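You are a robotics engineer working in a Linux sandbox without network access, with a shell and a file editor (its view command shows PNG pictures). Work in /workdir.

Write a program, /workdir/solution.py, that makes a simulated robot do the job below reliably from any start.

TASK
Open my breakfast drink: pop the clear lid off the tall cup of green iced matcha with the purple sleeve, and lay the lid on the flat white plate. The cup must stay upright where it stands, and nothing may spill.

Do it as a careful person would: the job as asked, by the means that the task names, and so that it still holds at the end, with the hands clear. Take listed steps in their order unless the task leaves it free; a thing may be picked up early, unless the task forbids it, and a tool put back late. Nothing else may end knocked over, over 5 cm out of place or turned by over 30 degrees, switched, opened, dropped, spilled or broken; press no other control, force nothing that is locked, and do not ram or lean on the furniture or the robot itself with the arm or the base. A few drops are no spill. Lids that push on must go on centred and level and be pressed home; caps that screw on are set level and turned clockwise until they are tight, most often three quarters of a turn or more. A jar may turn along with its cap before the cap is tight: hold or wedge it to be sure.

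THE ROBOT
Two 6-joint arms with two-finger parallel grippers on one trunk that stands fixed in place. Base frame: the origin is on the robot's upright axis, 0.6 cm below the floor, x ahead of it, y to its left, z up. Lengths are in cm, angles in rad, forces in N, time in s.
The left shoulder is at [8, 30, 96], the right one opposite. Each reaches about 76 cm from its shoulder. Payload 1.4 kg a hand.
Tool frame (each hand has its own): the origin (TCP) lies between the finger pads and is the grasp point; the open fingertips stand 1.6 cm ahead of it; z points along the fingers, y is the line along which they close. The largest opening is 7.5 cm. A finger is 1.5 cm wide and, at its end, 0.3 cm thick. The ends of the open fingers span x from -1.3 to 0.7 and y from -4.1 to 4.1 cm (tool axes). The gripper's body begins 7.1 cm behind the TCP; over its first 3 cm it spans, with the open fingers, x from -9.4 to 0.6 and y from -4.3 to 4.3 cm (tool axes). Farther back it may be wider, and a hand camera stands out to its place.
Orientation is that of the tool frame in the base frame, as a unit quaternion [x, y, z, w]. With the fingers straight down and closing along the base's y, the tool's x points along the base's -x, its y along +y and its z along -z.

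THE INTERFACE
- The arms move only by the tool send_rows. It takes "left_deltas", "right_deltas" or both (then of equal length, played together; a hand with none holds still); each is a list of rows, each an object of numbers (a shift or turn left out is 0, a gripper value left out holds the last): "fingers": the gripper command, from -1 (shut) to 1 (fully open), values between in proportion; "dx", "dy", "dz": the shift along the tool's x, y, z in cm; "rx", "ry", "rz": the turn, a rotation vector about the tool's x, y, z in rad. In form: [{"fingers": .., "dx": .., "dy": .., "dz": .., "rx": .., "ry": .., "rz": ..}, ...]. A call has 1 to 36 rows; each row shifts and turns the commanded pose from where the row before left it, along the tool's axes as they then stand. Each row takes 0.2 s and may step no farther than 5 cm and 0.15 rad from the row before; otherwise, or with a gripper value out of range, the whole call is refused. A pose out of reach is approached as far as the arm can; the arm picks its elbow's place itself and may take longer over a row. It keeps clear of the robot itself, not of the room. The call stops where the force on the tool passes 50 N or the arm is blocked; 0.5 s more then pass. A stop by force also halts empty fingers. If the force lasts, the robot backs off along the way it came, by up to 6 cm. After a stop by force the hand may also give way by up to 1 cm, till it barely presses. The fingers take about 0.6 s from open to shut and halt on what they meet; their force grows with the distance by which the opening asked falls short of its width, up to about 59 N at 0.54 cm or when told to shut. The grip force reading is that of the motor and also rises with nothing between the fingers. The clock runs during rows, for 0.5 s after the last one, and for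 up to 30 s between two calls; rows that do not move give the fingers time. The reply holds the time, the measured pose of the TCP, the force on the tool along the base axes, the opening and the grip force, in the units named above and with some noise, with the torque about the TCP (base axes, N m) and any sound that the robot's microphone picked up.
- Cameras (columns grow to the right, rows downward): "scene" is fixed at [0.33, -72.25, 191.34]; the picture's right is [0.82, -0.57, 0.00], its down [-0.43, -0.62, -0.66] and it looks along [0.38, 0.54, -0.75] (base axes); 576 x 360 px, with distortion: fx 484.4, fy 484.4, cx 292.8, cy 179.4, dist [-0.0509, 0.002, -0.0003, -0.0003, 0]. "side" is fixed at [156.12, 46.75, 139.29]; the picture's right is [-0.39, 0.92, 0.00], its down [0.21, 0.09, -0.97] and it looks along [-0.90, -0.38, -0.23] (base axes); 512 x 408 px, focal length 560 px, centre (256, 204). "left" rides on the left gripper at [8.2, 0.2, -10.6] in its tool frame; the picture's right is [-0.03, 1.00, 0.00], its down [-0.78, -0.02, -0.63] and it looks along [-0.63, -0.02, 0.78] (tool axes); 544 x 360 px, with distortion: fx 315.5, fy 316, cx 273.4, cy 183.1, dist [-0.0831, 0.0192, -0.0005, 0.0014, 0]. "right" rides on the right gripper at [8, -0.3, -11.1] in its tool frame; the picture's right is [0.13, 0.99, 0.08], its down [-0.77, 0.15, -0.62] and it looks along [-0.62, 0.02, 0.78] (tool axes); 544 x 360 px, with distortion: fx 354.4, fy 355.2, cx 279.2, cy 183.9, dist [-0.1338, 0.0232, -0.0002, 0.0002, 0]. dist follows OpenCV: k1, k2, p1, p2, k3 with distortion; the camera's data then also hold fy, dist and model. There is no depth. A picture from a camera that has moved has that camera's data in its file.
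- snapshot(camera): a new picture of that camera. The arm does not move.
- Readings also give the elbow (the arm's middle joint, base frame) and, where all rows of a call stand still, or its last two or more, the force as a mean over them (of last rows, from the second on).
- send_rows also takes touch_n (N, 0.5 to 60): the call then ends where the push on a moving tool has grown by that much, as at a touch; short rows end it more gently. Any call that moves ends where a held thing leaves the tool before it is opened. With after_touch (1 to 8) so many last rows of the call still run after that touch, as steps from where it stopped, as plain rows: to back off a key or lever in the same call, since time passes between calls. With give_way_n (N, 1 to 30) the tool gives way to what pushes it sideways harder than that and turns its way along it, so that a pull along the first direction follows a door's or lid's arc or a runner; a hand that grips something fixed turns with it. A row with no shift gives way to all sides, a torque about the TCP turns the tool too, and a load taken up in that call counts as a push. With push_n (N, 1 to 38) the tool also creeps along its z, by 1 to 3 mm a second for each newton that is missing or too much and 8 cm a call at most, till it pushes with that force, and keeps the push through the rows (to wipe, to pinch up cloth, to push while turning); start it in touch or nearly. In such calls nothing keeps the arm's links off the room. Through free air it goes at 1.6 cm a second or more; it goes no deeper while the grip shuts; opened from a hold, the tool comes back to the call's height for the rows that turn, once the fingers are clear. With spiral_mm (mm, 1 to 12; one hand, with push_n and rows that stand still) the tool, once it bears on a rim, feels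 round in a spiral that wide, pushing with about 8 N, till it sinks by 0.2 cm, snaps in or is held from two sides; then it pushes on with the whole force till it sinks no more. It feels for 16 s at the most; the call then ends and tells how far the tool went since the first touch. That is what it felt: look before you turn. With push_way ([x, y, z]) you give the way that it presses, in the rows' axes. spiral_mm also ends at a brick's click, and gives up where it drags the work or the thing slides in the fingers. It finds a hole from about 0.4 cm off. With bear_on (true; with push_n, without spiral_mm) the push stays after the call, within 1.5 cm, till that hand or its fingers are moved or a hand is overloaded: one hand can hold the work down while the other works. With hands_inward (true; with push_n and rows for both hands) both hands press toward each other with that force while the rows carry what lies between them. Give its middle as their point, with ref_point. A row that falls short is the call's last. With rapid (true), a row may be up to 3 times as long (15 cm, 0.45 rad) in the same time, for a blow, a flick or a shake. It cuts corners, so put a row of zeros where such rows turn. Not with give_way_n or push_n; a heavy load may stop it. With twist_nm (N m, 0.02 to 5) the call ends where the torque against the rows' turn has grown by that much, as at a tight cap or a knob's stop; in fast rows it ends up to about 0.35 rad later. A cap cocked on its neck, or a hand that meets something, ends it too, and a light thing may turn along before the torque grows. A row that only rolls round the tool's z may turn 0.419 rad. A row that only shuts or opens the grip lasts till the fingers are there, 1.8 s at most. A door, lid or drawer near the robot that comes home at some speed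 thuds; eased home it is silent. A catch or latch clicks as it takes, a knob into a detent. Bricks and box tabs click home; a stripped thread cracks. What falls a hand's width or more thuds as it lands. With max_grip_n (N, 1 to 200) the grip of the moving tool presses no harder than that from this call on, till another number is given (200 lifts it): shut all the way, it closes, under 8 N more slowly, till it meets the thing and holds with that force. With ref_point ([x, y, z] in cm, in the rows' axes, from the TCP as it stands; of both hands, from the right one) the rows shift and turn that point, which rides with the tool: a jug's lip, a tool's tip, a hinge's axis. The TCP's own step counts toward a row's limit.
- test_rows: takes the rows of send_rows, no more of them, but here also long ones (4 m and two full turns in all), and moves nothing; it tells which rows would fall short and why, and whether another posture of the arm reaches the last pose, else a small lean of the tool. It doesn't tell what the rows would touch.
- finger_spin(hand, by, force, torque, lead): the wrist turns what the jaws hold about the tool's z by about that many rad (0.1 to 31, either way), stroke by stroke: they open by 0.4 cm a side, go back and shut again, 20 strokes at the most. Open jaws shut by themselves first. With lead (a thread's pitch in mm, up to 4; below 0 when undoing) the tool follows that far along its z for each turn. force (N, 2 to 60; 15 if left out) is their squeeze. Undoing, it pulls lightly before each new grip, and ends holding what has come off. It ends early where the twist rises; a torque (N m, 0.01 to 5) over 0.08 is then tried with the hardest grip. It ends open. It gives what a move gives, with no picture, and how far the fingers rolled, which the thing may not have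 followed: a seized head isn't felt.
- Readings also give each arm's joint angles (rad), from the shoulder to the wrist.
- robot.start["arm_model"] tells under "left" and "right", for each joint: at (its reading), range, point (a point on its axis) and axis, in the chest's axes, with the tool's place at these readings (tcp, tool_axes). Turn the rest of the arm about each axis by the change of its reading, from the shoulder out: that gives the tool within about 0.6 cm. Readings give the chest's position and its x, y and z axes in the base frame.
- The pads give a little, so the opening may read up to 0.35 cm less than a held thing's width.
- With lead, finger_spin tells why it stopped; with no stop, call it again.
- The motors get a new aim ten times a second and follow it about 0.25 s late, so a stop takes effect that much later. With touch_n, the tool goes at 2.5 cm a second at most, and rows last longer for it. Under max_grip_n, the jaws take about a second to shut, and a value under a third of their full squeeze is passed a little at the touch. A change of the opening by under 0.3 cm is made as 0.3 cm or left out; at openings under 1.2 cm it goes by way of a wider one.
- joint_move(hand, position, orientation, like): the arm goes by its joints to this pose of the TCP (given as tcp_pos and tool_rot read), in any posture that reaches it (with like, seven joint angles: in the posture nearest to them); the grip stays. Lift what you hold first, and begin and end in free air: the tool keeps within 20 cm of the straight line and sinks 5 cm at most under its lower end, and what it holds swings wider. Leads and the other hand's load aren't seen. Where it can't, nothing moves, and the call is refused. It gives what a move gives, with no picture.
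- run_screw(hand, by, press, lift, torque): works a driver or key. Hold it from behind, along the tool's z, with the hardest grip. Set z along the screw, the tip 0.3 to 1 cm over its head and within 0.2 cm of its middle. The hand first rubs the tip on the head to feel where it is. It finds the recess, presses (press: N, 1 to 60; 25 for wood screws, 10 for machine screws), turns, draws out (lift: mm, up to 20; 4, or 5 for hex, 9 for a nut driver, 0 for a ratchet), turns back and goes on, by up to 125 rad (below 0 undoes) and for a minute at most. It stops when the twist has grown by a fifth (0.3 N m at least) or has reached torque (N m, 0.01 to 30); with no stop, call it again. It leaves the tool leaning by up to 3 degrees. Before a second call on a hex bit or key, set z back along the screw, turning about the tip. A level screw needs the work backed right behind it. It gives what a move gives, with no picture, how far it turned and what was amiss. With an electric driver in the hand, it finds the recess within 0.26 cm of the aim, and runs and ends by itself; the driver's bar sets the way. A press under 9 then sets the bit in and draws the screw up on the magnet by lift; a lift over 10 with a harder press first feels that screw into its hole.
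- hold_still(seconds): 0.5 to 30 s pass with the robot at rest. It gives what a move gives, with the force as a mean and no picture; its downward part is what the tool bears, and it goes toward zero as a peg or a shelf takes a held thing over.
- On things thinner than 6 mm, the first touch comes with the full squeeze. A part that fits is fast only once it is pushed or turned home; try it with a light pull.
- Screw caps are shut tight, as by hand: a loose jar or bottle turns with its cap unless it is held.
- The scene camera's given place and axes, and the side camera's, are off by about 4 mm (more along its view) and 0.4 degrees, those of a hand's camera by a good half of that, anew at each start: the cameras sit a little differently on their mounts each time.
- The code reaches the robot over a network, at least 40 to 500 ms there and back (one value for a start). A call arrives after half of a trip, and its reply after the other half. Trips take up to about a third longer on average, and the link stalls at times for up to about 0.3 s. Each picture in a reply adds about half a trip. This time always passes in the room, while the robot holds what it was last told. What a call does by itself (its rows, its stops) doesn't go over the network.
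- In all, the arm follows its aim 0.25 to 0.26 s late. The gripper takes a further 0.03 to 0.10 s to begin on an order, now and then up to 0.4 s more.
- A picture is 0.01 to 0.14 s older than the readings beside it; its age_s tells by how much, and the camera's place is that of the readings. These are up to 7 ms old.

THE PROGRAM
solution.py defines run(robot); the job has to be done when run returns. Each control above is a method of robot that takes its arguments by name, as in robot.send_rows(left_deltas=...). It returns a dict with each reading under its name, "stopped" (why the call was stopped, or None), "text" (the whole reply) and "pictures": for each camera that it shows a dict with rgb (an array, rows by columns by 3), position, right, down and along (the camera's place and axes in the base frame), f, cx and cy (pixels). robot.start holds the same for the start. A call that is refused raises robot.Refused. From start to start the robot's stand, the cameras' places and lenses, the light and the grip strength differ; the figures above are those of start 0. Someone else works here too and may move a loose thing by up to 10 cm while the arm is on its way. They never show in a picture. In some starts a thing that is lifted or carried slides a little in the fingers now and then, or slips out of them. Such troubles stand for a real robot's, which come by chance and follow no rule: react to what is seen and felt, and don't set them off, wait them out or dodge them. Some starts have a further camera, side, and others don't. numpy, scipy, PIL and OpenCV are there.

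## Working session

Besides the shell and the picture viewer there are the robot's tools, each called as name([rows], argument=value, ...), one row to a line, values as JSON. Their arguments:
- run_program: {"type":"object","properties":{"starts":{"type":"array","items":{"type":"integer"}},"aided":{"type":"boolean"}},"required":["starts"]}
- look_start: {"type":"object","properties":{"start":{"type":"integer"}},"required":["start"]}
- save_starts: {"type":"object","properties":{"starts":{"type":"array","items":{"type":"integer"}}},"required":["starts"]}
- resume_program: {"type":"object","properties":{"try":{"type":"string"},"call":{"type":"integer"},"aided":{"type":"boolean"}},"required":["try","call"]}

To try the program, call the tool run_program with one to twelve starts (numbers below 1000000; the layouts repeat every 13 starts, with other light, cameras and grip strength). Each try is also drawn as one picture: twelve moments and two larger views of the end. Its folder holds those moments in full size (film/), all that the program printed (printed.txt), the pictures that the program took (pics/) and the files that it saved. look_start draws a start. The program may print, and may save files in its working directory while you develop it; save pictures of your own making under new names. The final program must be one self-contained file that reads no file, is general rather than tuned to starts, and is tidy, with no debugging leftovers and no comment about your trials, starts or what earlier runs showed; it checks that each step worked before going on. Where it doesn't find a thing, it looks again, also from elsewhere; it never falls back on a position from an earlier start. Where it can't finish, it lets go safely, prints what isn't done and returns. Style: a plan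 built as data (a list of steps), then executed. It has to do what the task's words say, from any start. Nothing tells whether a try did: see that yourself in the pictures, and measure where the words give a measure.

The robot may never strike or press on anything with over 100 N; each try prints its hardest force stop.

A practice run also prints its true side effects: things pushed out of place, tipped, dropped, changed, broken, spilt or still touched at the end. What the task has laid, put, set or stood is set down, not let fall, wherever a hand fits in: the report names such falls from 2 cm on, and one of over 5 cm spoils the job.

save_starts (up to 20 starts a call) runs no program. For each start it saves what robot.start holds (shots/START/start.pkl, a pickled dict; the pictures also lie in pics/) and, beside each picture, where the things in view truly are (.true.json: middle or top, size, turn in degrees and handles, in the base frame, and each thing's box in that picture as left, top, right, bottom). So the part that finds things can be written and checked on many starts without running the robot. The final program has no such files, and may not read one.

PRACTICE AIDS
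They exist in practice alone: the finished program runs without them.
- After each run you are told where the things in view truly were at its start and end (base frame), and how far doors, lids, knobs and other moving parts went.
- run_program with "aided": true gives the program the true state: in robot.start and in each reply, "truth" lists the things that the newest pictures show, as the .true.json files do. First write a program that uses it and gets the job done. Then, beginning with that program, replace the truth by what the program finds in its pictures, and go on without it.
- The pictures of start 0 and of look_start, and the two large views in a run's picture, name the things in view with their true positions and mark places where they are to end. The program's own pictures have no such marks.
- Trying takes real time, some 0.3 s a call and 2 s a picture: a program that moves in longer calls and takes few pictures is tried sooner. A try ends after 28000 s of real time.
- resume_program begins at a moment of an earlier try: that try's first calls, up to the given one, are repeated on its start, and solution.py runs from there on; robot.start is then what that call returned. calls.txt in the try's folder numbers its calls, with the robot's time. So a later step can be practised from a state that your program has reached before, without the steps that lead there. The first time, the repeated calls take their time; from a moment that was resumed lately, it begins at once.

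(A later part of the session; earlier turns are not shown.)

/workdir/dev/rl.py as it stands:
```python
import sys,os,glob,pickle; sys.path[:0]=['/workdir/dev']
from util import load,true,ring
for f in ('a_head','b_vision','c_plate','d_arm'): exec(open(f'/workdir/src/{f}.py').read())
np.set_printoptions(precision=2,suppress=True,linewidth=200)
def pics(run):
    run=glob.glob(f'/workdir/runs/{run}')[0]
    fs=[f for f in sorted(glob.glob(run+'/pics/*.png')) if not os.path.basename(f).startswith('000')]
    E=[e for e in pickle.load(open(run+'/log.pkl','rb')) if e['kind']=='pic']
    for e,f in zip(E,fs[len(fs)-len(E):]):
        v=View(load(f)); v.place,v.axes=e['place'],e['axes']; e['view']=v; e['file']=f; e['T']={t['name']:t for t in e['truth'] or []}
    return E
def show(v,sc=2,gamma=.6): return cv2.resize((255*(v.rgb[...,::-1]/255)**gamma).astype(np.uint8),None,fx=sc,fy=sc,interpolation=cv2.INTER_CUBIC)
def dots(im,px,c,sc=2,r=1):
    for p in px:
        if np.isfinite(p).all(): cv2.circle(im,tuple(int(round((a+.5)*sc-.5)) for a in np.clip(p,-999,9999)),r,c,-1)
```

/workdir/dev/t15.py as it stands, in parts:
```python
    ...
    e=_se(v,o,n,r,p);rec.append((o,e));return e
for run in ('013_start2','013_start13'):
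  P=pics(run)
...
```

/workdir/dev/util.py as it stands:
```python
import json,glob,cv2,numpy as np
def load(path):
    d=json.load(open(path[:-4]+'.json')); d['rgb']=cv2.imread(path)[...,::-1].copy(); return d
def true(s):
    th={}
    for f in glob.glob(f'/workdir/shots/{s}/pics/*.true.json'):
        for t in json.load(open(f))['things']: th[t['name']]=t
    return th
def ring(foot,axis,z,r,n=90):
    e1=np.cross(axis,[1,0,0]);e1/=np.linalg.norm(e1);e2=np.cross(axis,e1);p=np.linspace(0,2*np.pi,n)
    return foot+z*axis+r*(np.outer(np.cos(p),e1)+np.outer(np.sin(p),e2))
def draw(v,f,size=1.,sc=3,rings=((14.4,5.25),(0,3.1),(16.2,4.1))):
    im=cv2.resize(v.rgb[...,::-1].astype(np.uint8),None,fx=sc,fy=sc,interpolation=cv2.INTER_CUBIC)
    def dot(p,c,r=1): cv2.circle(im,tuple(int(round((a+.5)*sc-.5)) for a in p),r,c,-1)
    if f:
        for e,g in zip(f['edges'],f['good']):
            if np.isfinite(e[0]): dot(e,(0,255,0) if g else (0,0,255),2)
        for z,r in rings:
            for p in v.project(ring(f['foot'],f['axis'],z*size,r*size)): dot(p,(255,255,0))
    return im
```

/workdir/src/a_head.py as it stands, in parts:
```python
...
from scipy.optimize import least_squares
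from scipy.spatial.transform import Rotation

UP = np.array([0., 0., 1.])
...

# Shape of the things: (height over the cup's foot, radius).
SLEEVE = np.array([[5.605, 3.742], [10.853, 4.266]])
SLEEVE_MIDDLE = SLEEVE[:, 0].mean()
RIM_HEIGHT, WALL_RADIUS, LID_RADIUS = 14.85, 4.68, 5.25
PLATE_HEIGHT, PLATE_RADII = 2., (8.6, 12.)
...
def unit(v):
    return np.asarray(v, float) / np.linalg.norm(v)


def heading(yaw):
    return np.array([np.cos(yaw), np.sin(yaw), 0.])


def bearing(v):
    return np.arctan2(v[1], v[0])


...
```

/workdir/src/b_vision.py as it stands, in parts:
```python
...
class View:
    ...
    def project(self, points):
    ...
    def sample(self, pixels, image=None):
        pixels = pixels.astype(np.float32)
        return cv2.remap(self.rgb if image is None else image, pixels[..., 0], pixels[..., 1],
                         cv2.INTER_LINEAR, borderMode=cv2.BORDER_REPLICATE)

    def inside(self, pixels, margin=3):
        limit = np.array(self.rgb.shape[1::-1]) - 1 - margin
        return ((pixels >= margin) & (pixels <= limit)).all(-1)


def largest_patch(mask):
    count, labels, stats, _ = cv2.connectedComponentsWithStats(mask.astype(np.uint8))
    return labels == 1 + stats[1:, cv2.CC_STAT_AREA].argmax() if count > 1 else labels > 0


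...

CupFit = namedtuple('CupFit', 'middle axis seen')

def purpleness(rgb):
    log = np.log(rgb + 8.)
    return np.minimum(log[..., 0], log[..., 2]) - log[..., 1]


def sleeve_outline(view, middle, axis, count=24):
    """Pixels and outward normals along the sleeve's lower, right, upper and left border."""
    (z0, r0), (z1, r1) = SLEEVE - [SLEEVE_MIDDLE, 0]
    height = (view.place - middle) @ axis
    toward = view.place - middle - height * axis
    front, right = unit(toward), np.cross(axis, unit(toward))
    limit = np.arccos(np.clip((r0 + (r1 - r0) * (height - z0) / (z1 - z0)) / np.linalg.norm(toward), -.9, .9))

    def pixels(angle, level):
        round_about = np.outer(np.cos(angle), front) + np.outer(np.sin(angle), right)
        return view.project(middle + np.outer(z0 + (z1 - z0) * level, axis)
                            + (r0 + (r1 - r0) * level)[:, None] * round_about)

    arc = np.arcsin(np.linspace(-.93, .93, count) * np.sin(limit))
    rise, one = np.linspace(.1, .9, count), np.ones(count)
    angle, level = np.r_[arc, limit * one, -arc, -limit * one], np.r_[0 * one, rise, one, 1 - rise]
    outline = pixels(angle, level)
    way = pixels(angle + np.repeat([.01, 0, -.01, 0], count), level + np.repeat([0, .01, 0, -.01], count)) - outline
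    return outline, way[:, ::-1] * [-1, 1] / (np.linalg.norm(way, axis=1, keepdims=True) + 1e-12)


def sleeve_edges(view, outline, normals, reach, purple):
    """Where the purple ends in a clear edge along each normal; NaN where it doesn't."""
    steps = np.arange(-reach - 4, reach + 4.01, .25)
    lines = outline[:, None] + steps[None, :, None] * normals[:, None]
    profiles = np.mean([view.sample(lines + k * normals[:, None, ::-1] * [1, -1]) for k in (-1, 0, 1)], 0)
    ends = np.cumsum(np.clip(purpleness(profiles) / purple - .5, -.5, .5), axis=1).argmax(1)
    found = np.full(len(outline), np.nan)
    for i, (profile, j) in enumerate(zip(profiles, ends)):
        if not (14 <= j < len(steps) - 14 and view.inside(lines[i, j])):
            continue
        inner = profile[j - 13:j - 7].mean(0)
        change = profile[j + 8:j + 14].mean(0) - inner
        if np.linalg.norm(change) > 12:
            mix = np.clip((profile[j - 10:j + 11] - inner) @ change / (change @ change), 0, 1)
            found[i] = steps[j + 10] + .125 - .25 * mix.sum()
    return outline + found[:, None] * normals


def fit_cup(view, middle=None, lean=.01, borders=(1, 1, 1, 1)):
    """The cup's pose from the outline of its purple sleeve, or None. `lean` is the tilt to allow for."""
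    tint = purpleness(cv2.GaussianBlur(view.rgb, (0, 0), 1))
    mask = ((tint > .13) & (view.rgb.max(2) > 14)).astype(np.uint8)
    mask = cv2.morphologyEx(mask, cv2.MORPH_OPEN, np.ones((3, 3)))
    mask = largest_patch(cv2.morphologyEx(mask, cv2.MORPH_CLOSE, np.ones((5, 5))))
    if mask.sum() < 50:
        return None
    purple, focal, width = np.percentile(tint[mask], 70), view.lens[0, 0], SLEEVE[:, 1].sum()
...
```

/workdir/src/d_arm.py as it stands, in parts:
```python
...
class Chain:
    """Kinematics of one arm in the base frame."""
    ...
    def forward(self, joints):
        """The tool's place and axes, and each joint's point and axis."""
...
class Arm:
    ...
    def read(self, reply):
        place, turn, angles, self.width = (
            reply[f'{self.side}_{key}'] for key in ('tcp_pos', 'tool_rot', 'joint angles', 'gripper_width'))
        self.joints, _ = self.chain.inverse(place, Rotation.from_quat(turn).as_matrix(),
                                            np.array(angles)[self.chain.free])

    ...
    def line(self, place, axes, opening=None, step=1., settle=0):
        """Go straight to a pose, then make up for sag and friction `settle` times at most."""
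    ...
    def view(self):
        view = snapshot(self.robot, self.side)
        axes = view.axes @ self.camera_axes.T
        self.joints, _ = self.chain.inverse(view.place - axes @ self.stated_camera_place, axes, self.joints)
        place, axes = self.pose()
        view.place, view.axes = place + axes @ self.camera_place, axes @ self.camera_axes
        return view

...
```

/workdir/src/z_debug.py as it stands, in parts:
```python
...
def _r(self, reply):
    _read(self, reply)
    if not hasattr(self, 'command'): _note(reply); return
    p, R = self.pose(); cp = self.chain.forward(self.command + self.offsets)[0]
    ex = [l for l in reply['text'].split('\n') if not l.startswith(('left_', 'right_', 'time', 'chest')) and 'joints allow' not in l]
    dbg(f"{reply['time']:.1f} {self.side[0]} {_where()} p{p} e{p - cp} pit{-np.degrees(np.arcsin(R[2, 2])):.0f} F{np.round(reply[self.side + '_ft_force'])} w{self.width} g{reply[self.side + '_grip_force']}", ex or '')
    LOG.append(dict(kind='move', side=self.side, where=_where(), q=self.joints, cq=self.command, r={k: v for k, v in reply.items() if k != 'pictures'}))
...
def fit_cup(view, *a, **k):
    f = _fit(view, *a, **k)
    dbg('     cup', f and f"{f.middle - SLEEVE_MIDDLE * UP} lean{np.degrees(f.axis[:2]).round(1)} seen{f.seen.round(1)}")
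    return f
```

View /workdir/v/a.png

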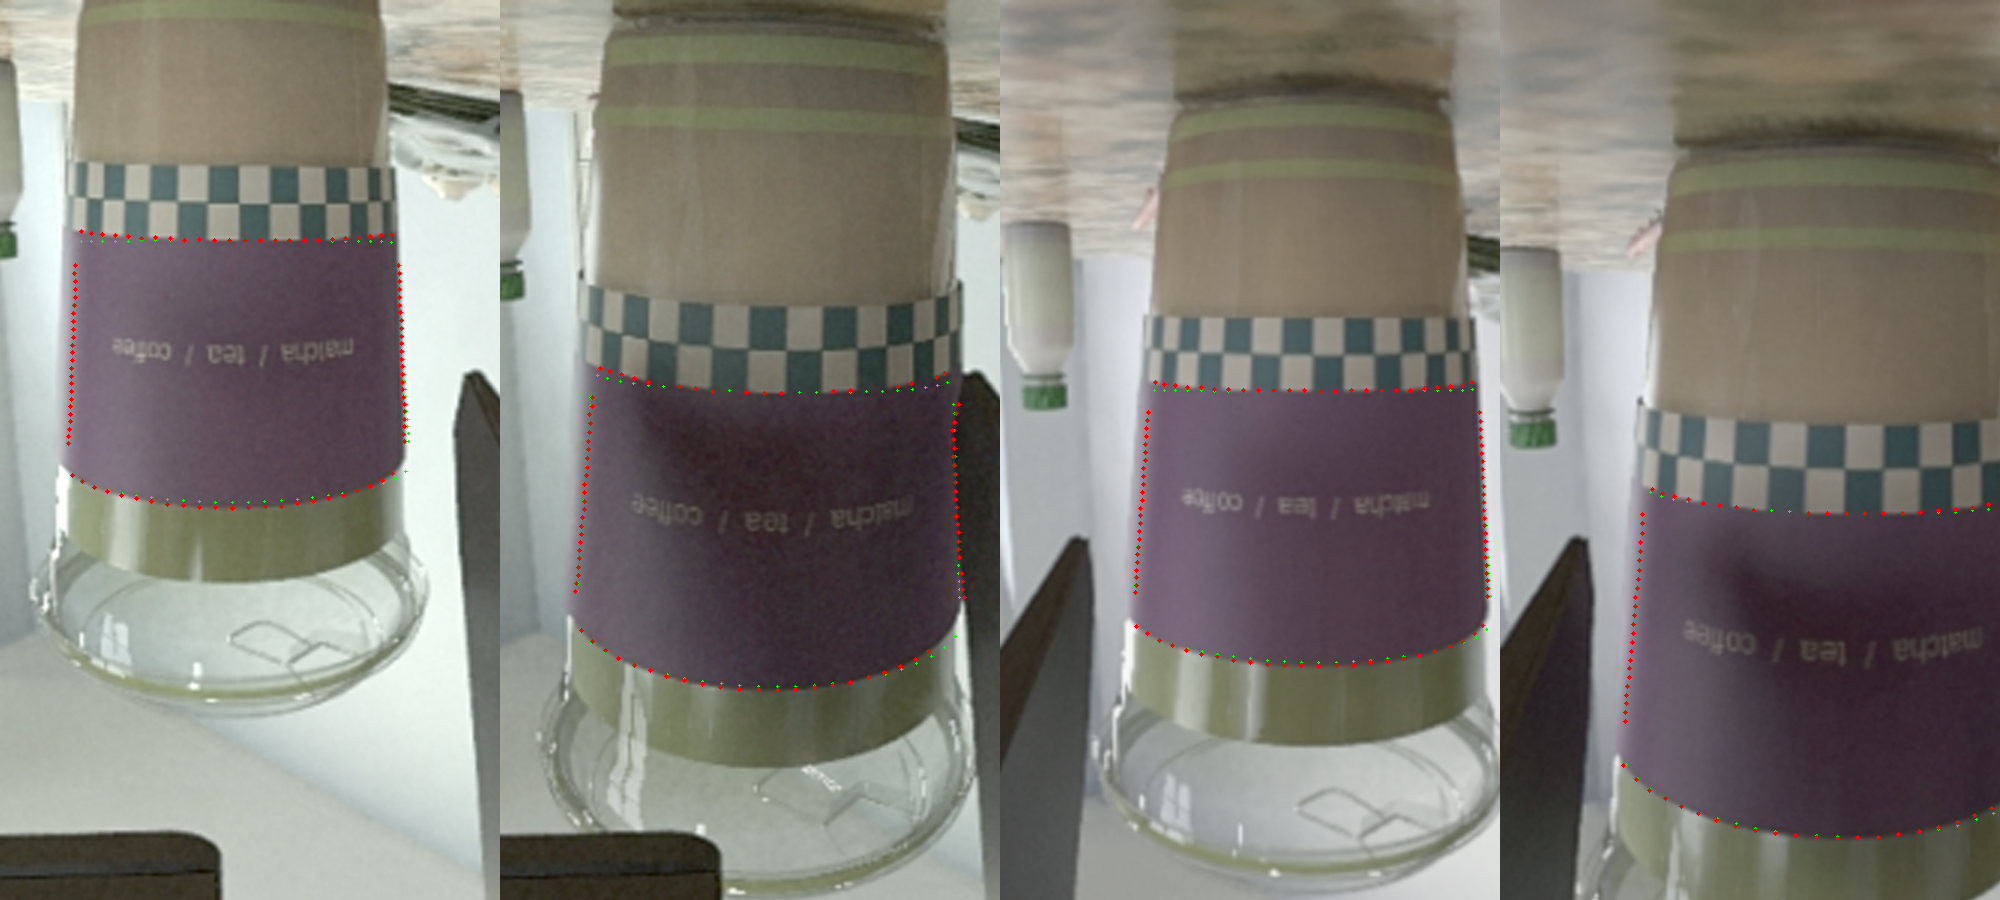

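```bash
cd /workdir; cat > dev/t16.py <<'E'
exec(open('/workdir/dev/rl.py').read())
ims=[]
for run,i in (('013_start13',8),('013_start13',13),('013_start7',11)):
    e=pics(run)[i];v=e['view'];f=fit_cup(v,lean=.1);print(e['where'],f)
    t=v.place-f.middle;fr=unit(t-(t@f.axis)*f.axis);rt=np.cross(f.axis,fr)
    A,H=np.meshgrid(np.radians(np.arange(-75,75,.25)),np.arange(7,-.5,-.0125))
    r=3.742+(H-5.605)*.0998
    P=f.middle+(H-SLEEVE_MIDDLE)[...,None]*f.axis+r[...,None]*(np.cos(A)[...,None]*fr+np.sin(A)[...,None]*rt)
    im=(255*(v.sample(v.project(P))[...,::-1]/255)**.6).astype(np.uint8).copy()
    g=im.mean(2); s=g[int((7-5.25)/.0125)]-g[int((7-4.55)/.0125)]; z=np.flatnonzero(s[1:]*s[:-1]<0)*.25-75; print(z,np.diff(z))
    for h in range(8): cv2.line(im,(0,int((7-h)/.0125)),(30,int((7-h)/.0125)),(0,0,255))
    ims.append(im)
cv2.imwrite('/workdir/v/a.png',np.hstack(ims))
E
python3 dev/t16.py
```

```text
sight CupFit(middle=array([ 63.48, -18.  ,  95.11]), axis=array([0.11, 0.02, 0.99]), seen=array([1.  , 0.83, 0.83, 0.79]))
[-67.75 -57.5  -47.25 -38.   -28.5  -19.5  -10.    -1.25   8.25  17.    26.75  44.75  53.5   64.5   73.5 ] [10.25 10.25  9.25  9.5   9.    9.5   8.75  9.5   8.75  9.75 18.    8.75 11.    9.  ]
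pinch/track CupFit(middle=array([ 62.73, -18.63, 100.54]), axis=array([ 0.01, -0.01,  1.  ]), seen=array([0.79, 0.  , 0.92, 0.96]))
[-70.75 -51.   -41.5  -32.5  -23.5  -14.5   -5.25   3.5   12.75  22.    31.    40.5   49.75] [19.75  9.5   9.    9.    9.    9.25  8.75  9.25  9.25  9.    9.5   9.25]
hold/track CupFit(middle=array([ 55.83, -16.23,  97.65]), axis=array([-0.05, -0.03,  1.  ]), seen=array([0.54, 1.  , 0.92, 1.  ]))
[-61.75 -52.   -43.   -33.25 -23.75 -14.5   -5.25   4.25  13.5   23.    32.5   42.25  53.    65.  ] [ 9.75  9.    9.75  9.5   9.25  9.25  9.5   9.25  9.5   9.5   9.75 10.75 12.  ]
```

View /workdir/v/a.png

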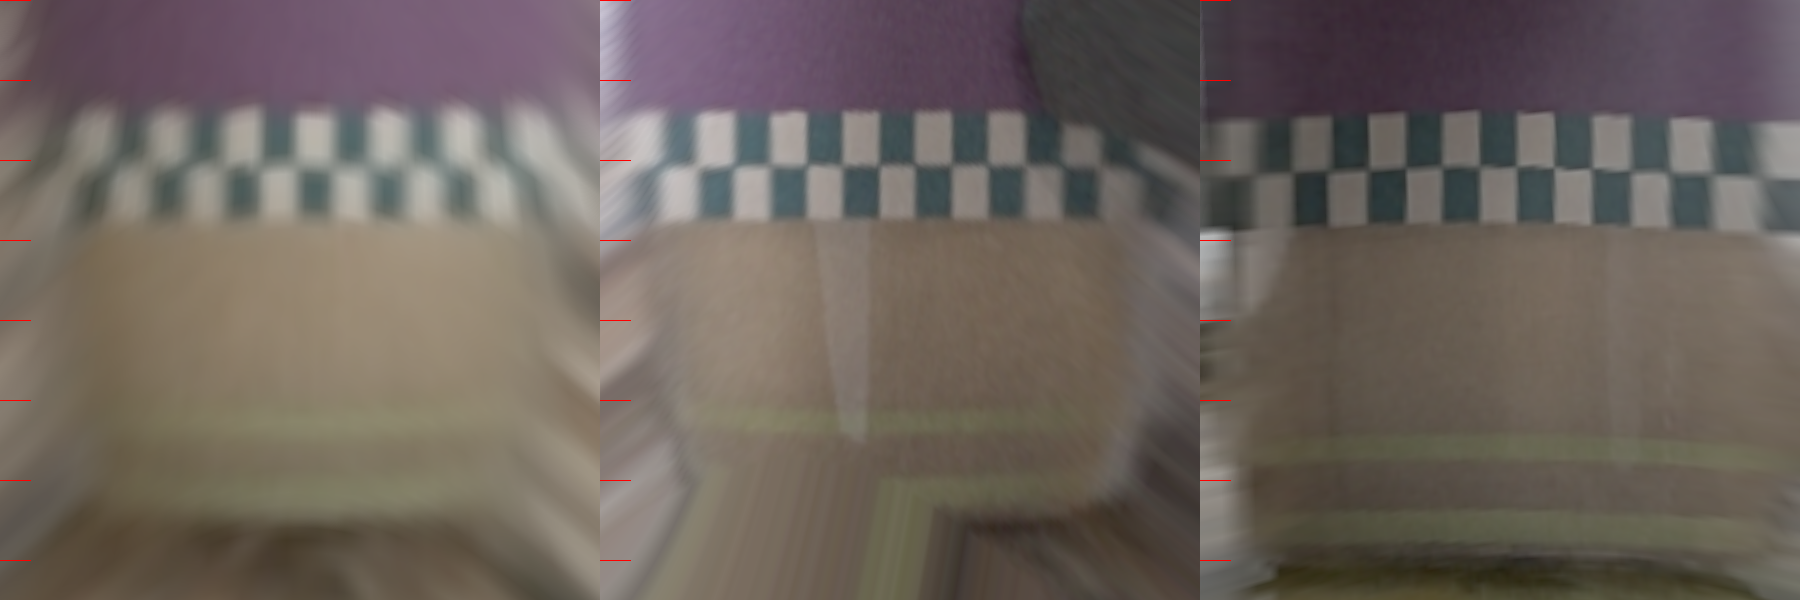

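```bash
cd /workdir/src; python3 - <<'E'
s=open('b_vision.py').read()
old=s[s.index("def fit_cup("):]
new='''def on_sleeve(view, middle, axis, angle, height):
    """Pixels of points on the sleeve; the angle counts from the side that faces the camera."""
    right = unit(np.cross(axis, view.place - middle))
    outward = np.cos(angle)[..., None] * np.cross(right, axis) + np.sin(angle)[..., None] * right
    rise = np.asarray(height - SLEEVE_MIDDLE)[..., None]
    return view.project(middle + rise * axis + (SLEEVE_RADIUS + TAPER * rise) * outward)


def sleeve_outline(view, middle, axis, count=24):
    """Pixels and outward normals along the purple's lower, right, upper and left border."""
    rise = (view.place - middle) @ axis
    distance = np.linalg.norm(view.place - middle - rise * axis)
    limit = np.arccos(np.clip((SLEEVE_RADIUS + TAPER * rise) / distance, -.9, .9))
    arc, one = np.arcsin(np.linspace(-.9, .9, count) * np.sin(limit)), np.ones(count)
    side = np.linspace(PURPLE[0] + .5, PURPLE[1] - .5, count)
    angle, height = np.r_[arc, limit * one, -arc, -limit * one], np.r_[PURPLE[0] * one, side, PURPLE[1] * one, side]
    outline = on_sleeve(view, middle, axis, angle, height)
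    way = on_sleeve(view, middle, axis, angle + np.repeat([.01, 0, -.01, 0], count),
                    height + np.repeat([0, .05, 0, -.05], count)) - outline
    return outline, way[:, ::-1] * [-1, 1] / (np.linalg.norm(way, axis=1, keepdims=True) + 1e-12)


@@EDGES@@def chequer_corners(view, middle, axis):
    """Pixels and angles of the corners in the chequered band under the purple."""
    angles, heights = np.meshgrid(np.arange(-1.15, 1.15, .004), CHEQUER_HEIGHT + np.arange(-.5, .5, .015))
    pixels = on_sleeve(view, middle, axis, angles, heights)
    band = np.log(view.sample(pixels)[..., 0] + 8)
    quadrants = np.sign(np.arange(-14., 15)) / 14
    cross = np.abs(cv2.sepFilter2D(band, -1, quadrants, quadrants)) * view.inside(pixels, 5)
    strength = cross.max(0)
    peaks, _ = find_peaks(strength, height=max(.2, .4 * strength.max()), distance=25)
    return pixels[cross.argmax(0)[peaks], peaks], angles[0, peaks]


def fit_cup(view, middle=None, lean=.1):
    """The cup's pose from its sleeve, or None. `lean` is the tilt to allow for."""
    tint = purpleness(cv2.GaussianBlur(view.rgb, (0, 0), 1))
    mask = ((tint > .13) & (view.rgb.max(2) > 14)).astype(np.uint8)
    mask = cv2.morphologyEx(mask, cv2.MORPH_OPEN, np.ones((3, 3)))
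    mask = largest_patch(cv2.morphologyEx(mask, cv2.MORPH_CLOSE, np.ones((5, 5))))
    if mask.sum() < 50:
        return None
    purple, focal = np.percentile(tint[mask], 70), view.lens[0, 0]
    if middle is None:
        rays = view.rays(np.argwhere(mask)[:, ::-1])
        ray = unit(rays.mean(0))
        spread = np.ptp(np.percentile(rays @ unit(np.cross(ray, UP)), [1, 99])) + 2 / focal
        middle = view.place + ray * (2 * SLEEVE_RADIUS / spread - 3) + 3 * heading(bearing(ray))
    span = focal * 2 * SLEEVE_RADIUS / np.linalg.norm(middle - view.place)
    state = np.r_[middle, 0, 0, 0]  # middle, tilt, and the turn of the chequered band

    def pose(state):
        return view, state[:3], unit([*state[3:5], 1])

    def edge_misses(state):
        return np.nan_to_num(((sleeve_outline(*pose(state))[0] - edges) * normals).sum(1))

    def corner_misses(state):
        return on_sleeve(*pose(state), angles + state[5], CHEQUER_HEIGHT) - corners

    def misses(state):
        # A sheen blurs the two sides, so they count for little where the corners show.
        weights = np.repeat([1, .05, 1, .05], len(edges) // 4) if len(angles) >= 8 else 1
        return np.r_[weights * edge_misses(state), 1.5 * corner_misses(state).ravel(), state[3:5] * .3 / lean]

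    corners, angles = np.zeros((0, 2)), np.zeros(0)
    for reach, tolerance in ((.25 * span, 3), (.15 * span, 1.5), (5, 1), (3, .5), (3, .4)):
        outline, normals = sleeve_outline(*pose(state))
        edges = sleeve_edges(view, outline, normals, max(3, round(reach)), purple)
        if np.isfinite(edges[:, 0]).sum() < 20:
            return None
        if span > 55 and tolerance <= 1:
            corners, found = chequer_corners(*pose(state))
            angles = np.cumsum(np.round(np.diff(found, prepend=found[:1]) / CHEQUER_STEP)) * CHEQUER_STEP
            state[5] = np.median(found - angles) if len(found) else 0
        state = least_squares(misses, state, loss='cauchy', f_scale=tolerance, x_scale=[1, 1, 1, .1, .1, .1]).x
    seen = (np.isfinite(edges[:, 0]) & (np.abs(edge_misses(state)) < 1)).reshape(4, -1).mean(1)
    sharp = (np.linalg.norm(corner_misses(state), axis=1) < 1).sum()
    #DBG
    return CupFit(*pose(state)[1:], np.r_[seen, sharp]) if seen[::2].min() > .3 else None


'''
edges=s[s.index("def sleeve_edges("):s.index("def fit_cup(")]
s=s[:s.index("def sleeve_outline(")]+new.replace('@@EDGES@@',edges)
open('b_vision.py','w').write(s)
s=open('a_head.py').read()
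s=s.replace("""# Shape of the things: (height over the cup's foot, radius).
SLEEVE = np.array([[5.605, 3.742], [10.853, 4.266]])
SLEEVE_MIDDLE = SLEEVE[:, 0].mean()
""","""# The things. Heights count from the counter.
PURPLE = (5.605, 10.853)
SLEEVE_MIDDLE, SLEEVE_RADIUS, TAPER = 8.229, 4.05, .1
CHEQUER_HEIGHT, CHEQUER_STEP = 4.91, np.pi / 20
""").replace("from scipy.spatial","from scipy.signal import find_peaks\nfrom scipy.spatial")
open('a_head.py','w').write(s)
E
cd ..; sed -i "s|exec(open(f'/workdir/src/{f}.py').read())|exec(open(f'/workdir/src/{f}.py').read().replace('#DBG','globals()[\"LOC\"]=dict(locals())'))|" dev/rl.py; cat > dev/t17.py <<'E'
exec(open('/workdir/dev/rl.py').read())
D=[]
for run in ('013_start2','013_start13','013_start7','012_start13'):
  for i,e in enumerate(pics(run)):
    if e['where'] in('sight','hold/track','pinch/track'):
        f=fit_cup(e['view'])
        if run[2]=='3':print(run[-2:],i,e['cam'][0],f and f"{f.middle} {np.degrees(f.axis[:2]).round(1)} {f.seen.round(1)} {np.abs(LOC['corner_misses'](LOC['state'])).mean(0)}")
        if f and f.seen[4]>=8: D.append((e['view'],LOC['state'],LOC['edges'],LOC['normals'],LOC['corners'],LOC['angles']))
def res(x):
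    global SLEEVE_RADIUS,TAPER,CHEQUER_HEIGHT,PURPLE
    SLEEVE_RADIUS,TAPER,CHEQUER_HEIGHT=x[:3];o=[]
    for (v,_,ed,n,c,a),s in zip(D,x[6:].reshape(-1,6)):
        p=v,s[:3],unit([*s[3:5],1])
        o+=[np.nan_to_num(((sleeve_outline(*p)[0]-ed)*n).sum(1)-np.repeat(x[[3,5,4,5]],24))*np.repeat([1,.2,1,.2],24),1.5*(on_sleeve(*p,a+s[5],CHEQUER_HEIGHT)-c).ravel()]
    return np.concatenate(o)
x0=np.r_[SLEEVE_RADIUS,TAPER,CHEQUER_HEIGHT,0,0,0,np.concatenate([d[1] for d in D])]
S=np.zeros((len(res(x0)),len(x0)));S[:,:6]=1;k=0
for i,d in enumerate(D): n=96+2*len(d[5]);S[k:k+n,6+6*i:12+6*i]=1;k+=n
from scipy.optimize._numdiff import approx_derivative
s=least_squares(res,x0,jac=lambda x:approx_derivative(res,x,sparsity=S).toarray(),loss='cauchy',f_scale=.4,x_scale='jac',max_nfev=40);print(s.x[:6].round(4).tolist(),np.median(np.abs(s.fun)))
E
python3 dev/t17.py
```

```text
t2 4 l [ 64.63 -21.89 101.31] [-0.8  5.3] [0.9 1.  0.9 0.9 8. ] [0.19 0.13]
t2 5 l [ 64.89 -20.76  98.88] [-0.2 -0.7] [ 1.   0.9  0.9  0.9 14. ] [0.07 0.1 ]
t2 6 l [ 63.18 -21.82  99.1 ] [-0.7 -0. ] [1.  0.9 0.9 0.9 9. ] [0.76 0.36]
t2 8 r [ 65.25 -20.36  95.64] [ 2.9 -0.6] [ 1.   0.8  0.4  0.  14. ] [0.12 0.07]
t2 9 r [ 66.77 -21.04  97.47] [0.9 0.2] [ 0.9  0.9  0.9  0.9 14. ] [0.09 0.06]
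t2 10 r [ 67.13 -21.94  98.  ] [0.  0.6] [ 1.   0.6  1.   1.  15. ] [0.08 0.13]
t2 11 r [ 66.87 -21.3   98.28] [-0.   0.3] [ 0.9  0.   1.   1.  13. ] [0.09 0.2 ]
t2 12 r [ 66.76 -20.96  98.33] [0.1 0.2] [ 0.5  0.   1.   0.1 13. ] [0.09 0.16]
t2 13 l [ 63.34 -21.93  99.21] [ 0.2 -0.3] [ 0.8  0.   0.9  1.  14. ] [0.09 0.15]
t2 14 l [ 63.6  -22.14  99.19] [ 0.3 -0.5] [ 0.7  0.   0.9  1.  14. ] [0.12 0.13]
t2 15 l [ 63.64 -22.19  99.21] [ 1.1 -1.1] [ 0.8  0.   0.9  1.  14. ] [0.14 0.16]
13 4 l [ 63.29 -18.43 101.06] [-0.3  1.1] [ 0.9  0.9  0.9  0.5 13. ] [0.08 0.12]
13 5 l [ 62.92 -18.01 100.12] [ 0.1 -0.4] [ 1.   0.9  0.9  0.8 14. ] [0.07 0.1 ]
13 6 l [ 62.61 -18.54 100.63] [-0.7  0. ] [ 1.   1.   0.9  0.9 13. ] [0.14 0.08]
13 8 r [ 63.55 -17.92  95.07] [6.5 1. ] [ 1.   0.8  0.9  0.8 13. ] [0.15 0.11]
13 9 r [ 65.77 -17.68 100.04] [-0.1 -0.6] [ 1.   0.9  0.9  0.9 12. ] [0.06 0.08]
13 10 r [ 65.71 -17.84 100.03] [-0.6 -0. ] [ 1.   0.9  0.9  1.  14. ] [0.05 0.09]
13 11 r [ 65.75 -17.92 100.1 ] [-0.6 -0.4] [ 0.9  0.   1.   1.  14. ] [0.13 0.19]
13 12 r [ 65.72 -17.67 100.11] [-0.3 -0.3] [ 0.8  0.   1.   1.  13. ] [0.14 0.18]
13 13 l [ 62.73 -18.68 100.55] [ 0.4 -0.1] [ 0.8  0.   1.   1.  14. ] [0.13 0.14]
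13 14 l [ 62.76 -18.68 100.54] [ 0.4 -0.3] [ 0.8  0.   1.   1.  13. ] [0.17 0.23]
13 15 l [ 62.84 -18.67 100.61] [ 0.6 -0.6] [ 0.8  0.   1.   1.  13. ] [0.2  0.16]
t7 4 l [ 57.85 -18.37  98.04] [-1.1  0.7] [0.8 0.8 0.8 0.7 7. ] [0.43 0.14]
t7 5 l [ 56.33 -18.51  97.31] [-1.1 -1. ] [ 0.7  0.   0.5  0.6 13. ] [0.14 0.2 ]
t7 6 l [ 54.29 -20.47  97.33] [-1.8 -0.7] [0.3 0.8 0.7 0.8 6. ] [0.5  0.17]
t7 8 r [ 57.14 -17.53  98.27] [-1.6 -0.1] [ 0.9  0.8  0.9  0.8 14. ] [0.11 0.08]
t7 9 r [ 56.24 -18.22  97.39] [-0.2 -0.4] [ 0.8  0.9  0.9  0.9 14. ] [0.11 0.09]
t7 10 r [ 56.28 -17.68  97.29] [-0.3  1.1] [ 0.8  1.   0.8  1.  14. ] [0.08 0.11]
t7 11 r [ 55.74 -16.4   97.43] [-0.3  0. ] [ 0.8  0.   1.   1.  14. ] [0.1  0.18]
t7 12 r None
t7 13 l [ 54.9  -19.31  97.84] [-1.  -0.7] [ 0.5  0.   0.5  1.  10. ] [0.29 0.21]
t7 14 l [ 55.37 -19.75  97.75] [-0.5 -1.2] [ 0.5  0.   0.5  0.9 10. ] [0.28 0.25]
t7 15 l [ 55.45 -19.84  97.81] [-0.4 -1.3] [ 0.7  0.   0.4  0.9 10. ] [0.29 0.27]
[4.0257, 0.0997, 4.9433, 0.1386, 0.0425, 0.3831] 0.049836388981448695
```

```bash
cd /workdir; sed -i 's/8.229, 4.05, .1/8.229, 4.03, .1/; s/= 4.91, np.pi/= 4.94, np.pi/' src/a_head.py; cat > dev/t18.py <<'E'
exec(open('/workdir/dev/rl.py').read())
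ims=[]
for a in sys.argv[1:]:
    run,i=a.split(':');e=pics(run)[int(i)];v=e['view'];LOC=None;f=fit_cup(v);print(a,f, np.degrees(e['offs']))
    im=show(v,3)
    if LOC:
        st=LOC['state'];p=LOC['pose'](st);print(LOC['seen'],np.degrees(LOC['found']).round(1) if 'found' in LOC else '')
        dots(im,LOC['edges'],(0,0,255),3,2);dots(im,LOC['corners'],(0,0,255),3,2);dots(im,sleeve_outline(*p)[0],(0,255,0),3);dots(im,on_sleeve(*p,LOC['angles']+st[5],CHEQUER_HEIGHT),(0,255,0),3)
    c=v.project(f.middle if f else e['cup']+SLEEVE_MIDDLE*UP)*3
    ims.append(cv2.getRectSubPix(im,(520,520),tuple(np.clip(c,260,[1370,820]))))
while len(ims)%3: ims.append(ims[0]*0)
cv2.imwrite('/workdir/v/a.png',np.vstack([np.hstack(ims[i:i+3]) for i in range(0,len(ims),3)]))
E
python3 dev/t18.py 013_start2:4 013_start2:6 013_start7:5 013_start7:6 013_start7:12 013_start7:13
```

```text
013_start2:4 CupFit(middle=array([ 64.63, -21.91, 101.27]), axis=array([-0.01,  0.09,  1.  ]), seen=array([0.96, 0.96, 0.92, 0.92, 8.  ])) [0. 0. 0. 0. 0. 0.]
[0.96 0.96 0.92 0.92] [-9.7 -1.5  7.4 16.6 25.8 34.7 43.9 52.4]
013_start2:6 CupFit(middle=array([ 63.19, -21.78,  99.09]), axis=array([-0.01, -0.  ,  1.  ]), seen=array([0.96, 0.92, 0.92, 0.92, 9.  ])) [-0.    0.07 -0.12  3.82 -1.29 -4.27]
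[0.96 0.92 0.92 0.92] [-49.2 -40.2 -31.3 -22.3 -13.2  -4.2   4.9  13.2  23.5  31.3  42.3  50.3]
013_start7:5 CupFit(middle=array([ 56.28, -18.45,  97.31]), axis=array([-0.02, -0.02,  1.  ]), seen=array([ 0.71,  0.04,  0.46,  0.83, 13.  ])) [-0.    0.03  0.03  1.11 -0.06  0.21]
[0.71 0.04 0.46 0.83] [-57.2 -48.2 -39.3 -29.9 -21.  -12.   -2.9   5.6  15.5  23.9  33.6  42.1  51.5]
013_start7:6 CupFit(middle=array([ 54.28, -20.35,  97.4 ]), axis=array([-0.03, -0.01,  1.  ]), seen=array([0.33, 0.75, 0.67, 0.75, 6.  ])) [ 0.    0.28  0.13 -0.21 -4.26 -0.59]
[0.33 0.75 0.67 0.75] [-45.  -36.8 -27.4 -18.2  -8.8   0.1   8.4]
013_start7:12 None [ 0.    0.19 -0.05  1.71 -2.25 -0.97]
[0.   0.83 0.71 0.  ] [-52.4 -40.  -28.8 -18.4  -7.9   1.9  12.5  22.6  33.3  43.9  56.7]
013_start7:13 CupFit(middle=array([ 54.88, -19.25,  97.84]), axis=array([-0.02, -0.02,  1.  ]), seen=array([ 0.54,  0.  ,  0.54,  0.88, 10.  ])) [-0.01  0.12 -0.06  0.76 -3.41 -0.24]
[0.54 0.   0.54 0.88] [-59.9 -51.9 -42.5 -33.6 -24.2 -15.5  -6.1   2.9  12.   21.   28.5]
```

View /workdir/v/a.png

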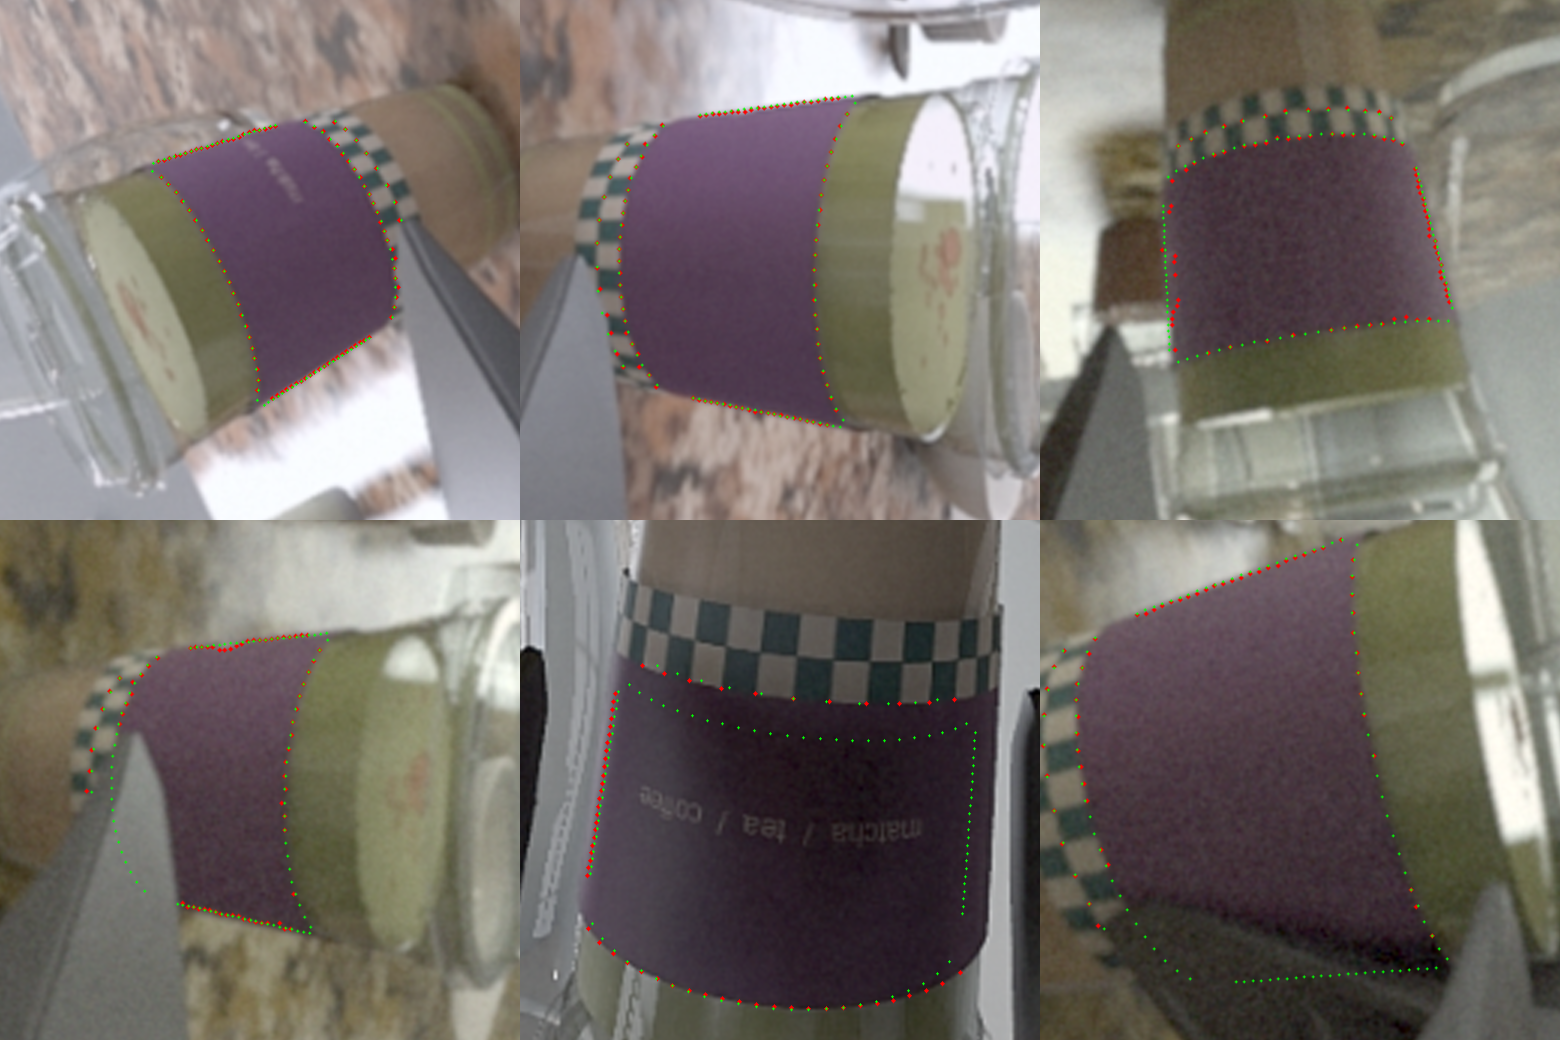

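```bash
cd /workdir/src; python3 - <<'E'
s=open('b_vision.py').read()
s=s.replace("np.linalg.norm(change) > 12","np.linalg.norm(change) > 6")
s=s.replace('''def fit_cup(view, middle=None, lean=.1):
    """The cup's pose from its sleeve, or None. `lean` is the tilt to allow for."""''','''def fit_cup(view, middle=None):
    """The cup's pose from its sleeve, or None. The fit is `exact` where the chequered band shows."""''')
s=s.replace("state[3:5] * .3 / lean]","state[3:5] * (3 if fine else 3000)]")
s=s.replace("        if span > 55 and tolerance <= 1:\n","        fine = span > 55 and tolerance <= 1.5\n        if fine and tolerance <= 1:\n")
s=s.replace("((.25 * span, 3), (.15 * span, 1.5), (5, 1)","((.3 * span, 5), (.2 * span, 3), (.1 * span, 1.5), (5, 1)")
s=s.replace("return CupFit(*pose(state)[1:], np.r_[seen, sharp]) if","return CupFit(*pose(state)[1:], exact=sharp >= 7) if").replace("'middle axis seen'","'middle axis exact'")
open('b_vision.py','w').write(s)
s=open('z_debug.py').read()
s=s.replace("seen{f.seen.round(1)}","{f.exact}").replace("np.arcsin(R[2, 2])","np.arcsin(np.clip(R[2, 2], -1, 1))")
open('z_debug.py','w').write(s)
E
cd ..; cat > dev/t19.py <<'E'
exec(open('/workdir/dev/rl.py').read())
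for run in ('013_start2','013_start13','013_start7','012_start13'):
  o=[]
  for i,e in enumerate(pics(run)):
    if e['where'] in('sight','hold/track','pinch/track'):
        f=fit_cup(e['view']); o.append(f"{LOC['sharp']}/{LOC['seen'][::2].min():.1f}")
  print(*o)
d=pickle.load(open('/workdir/shots/13/start.pkl','rb'))
S=[]
for run in ('013_start2','013_start13','013_start7','012_start13'):
  L=pickle.load(open(f'/workdir/runs/{run}/log.pkl','rb'))
  for side in ('left','right'):
    K=Chain(d,side);M=[e for e in L if e['kind']=='move' and e['side']==side]
    S.append([(K,a,b) for a,b in zip(M,M[1:]) if b['where'].split('/')[0] in ('raise_arms','sight','survey','hold','pinch') and np.linalg.norm(K.forward(a['q'])[0]-K.forward(b['q'])[0])>.8])
def err(x,mode):
    o=[]
    for seq in S:
        g=np.zeros(6)
        for K,a,b in seq:
            lead=b['cq']-b['q'];fr=x[:6]/100*np.tanh((b['q']-a['q'])/.01)
            pred={0:a['cq']-a['q'],1:fr+g,2:0*g}[mode]
            if np.abs(b['q']-a['q']).max()<.25: o.append(K.forward(b['q']+pred-lead)[0]-K.forward(b['q'])[0])
            g+=x[6]*(lead-fr-g)
    return np.array(o)
x0=np.r_[.15,.8,1,.6,.3,.5,.5]
for m in (0,2,1): print(m,np.sqrt((err(x0,m)**2).mean(0)))
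x=least_squares(lambda x:np.r_[err(x,1).ravel(),(x-x0)*.5],x0).x;print(x,np.sqrt((err(x,1)**2).mean(0)),len(err(x,1)))
E
python3 dev/t19.py
```

```text
8/0.9 14/0.9 9/0.9 14/0.4 14/0.9 15/1.0 13/0.9 13/0.8 14/0.8 14/0.8 14/0.8
13/0.9 14/0.9 13/0.9 13/0.9 12/0.9 14/0.9 14/1.0 13/0.9 14/0.8 13/0.8 13/0.8
6/0.8 13/0.8 6/0.3 14/0.9 14/0.9 14/0.9 14/1.0 14/0.9 10/0.7 10/0.7 10/0.7
13/0.9 14/0.9 13/0.9 12/0.9 12/0.9 14/0.9 13/1.0 13/0.9 1/0.2 11/0.8 11/0.8 11/0.8
0 [0.2  0.21 0.38]
2 [0.23 0.31 0.53]
1 [0.13 0.16 0.44]
[0.24 0.05 0.44 0.5  0.44 0.48 1.01] [0.13 0.13 0.22] 23
```

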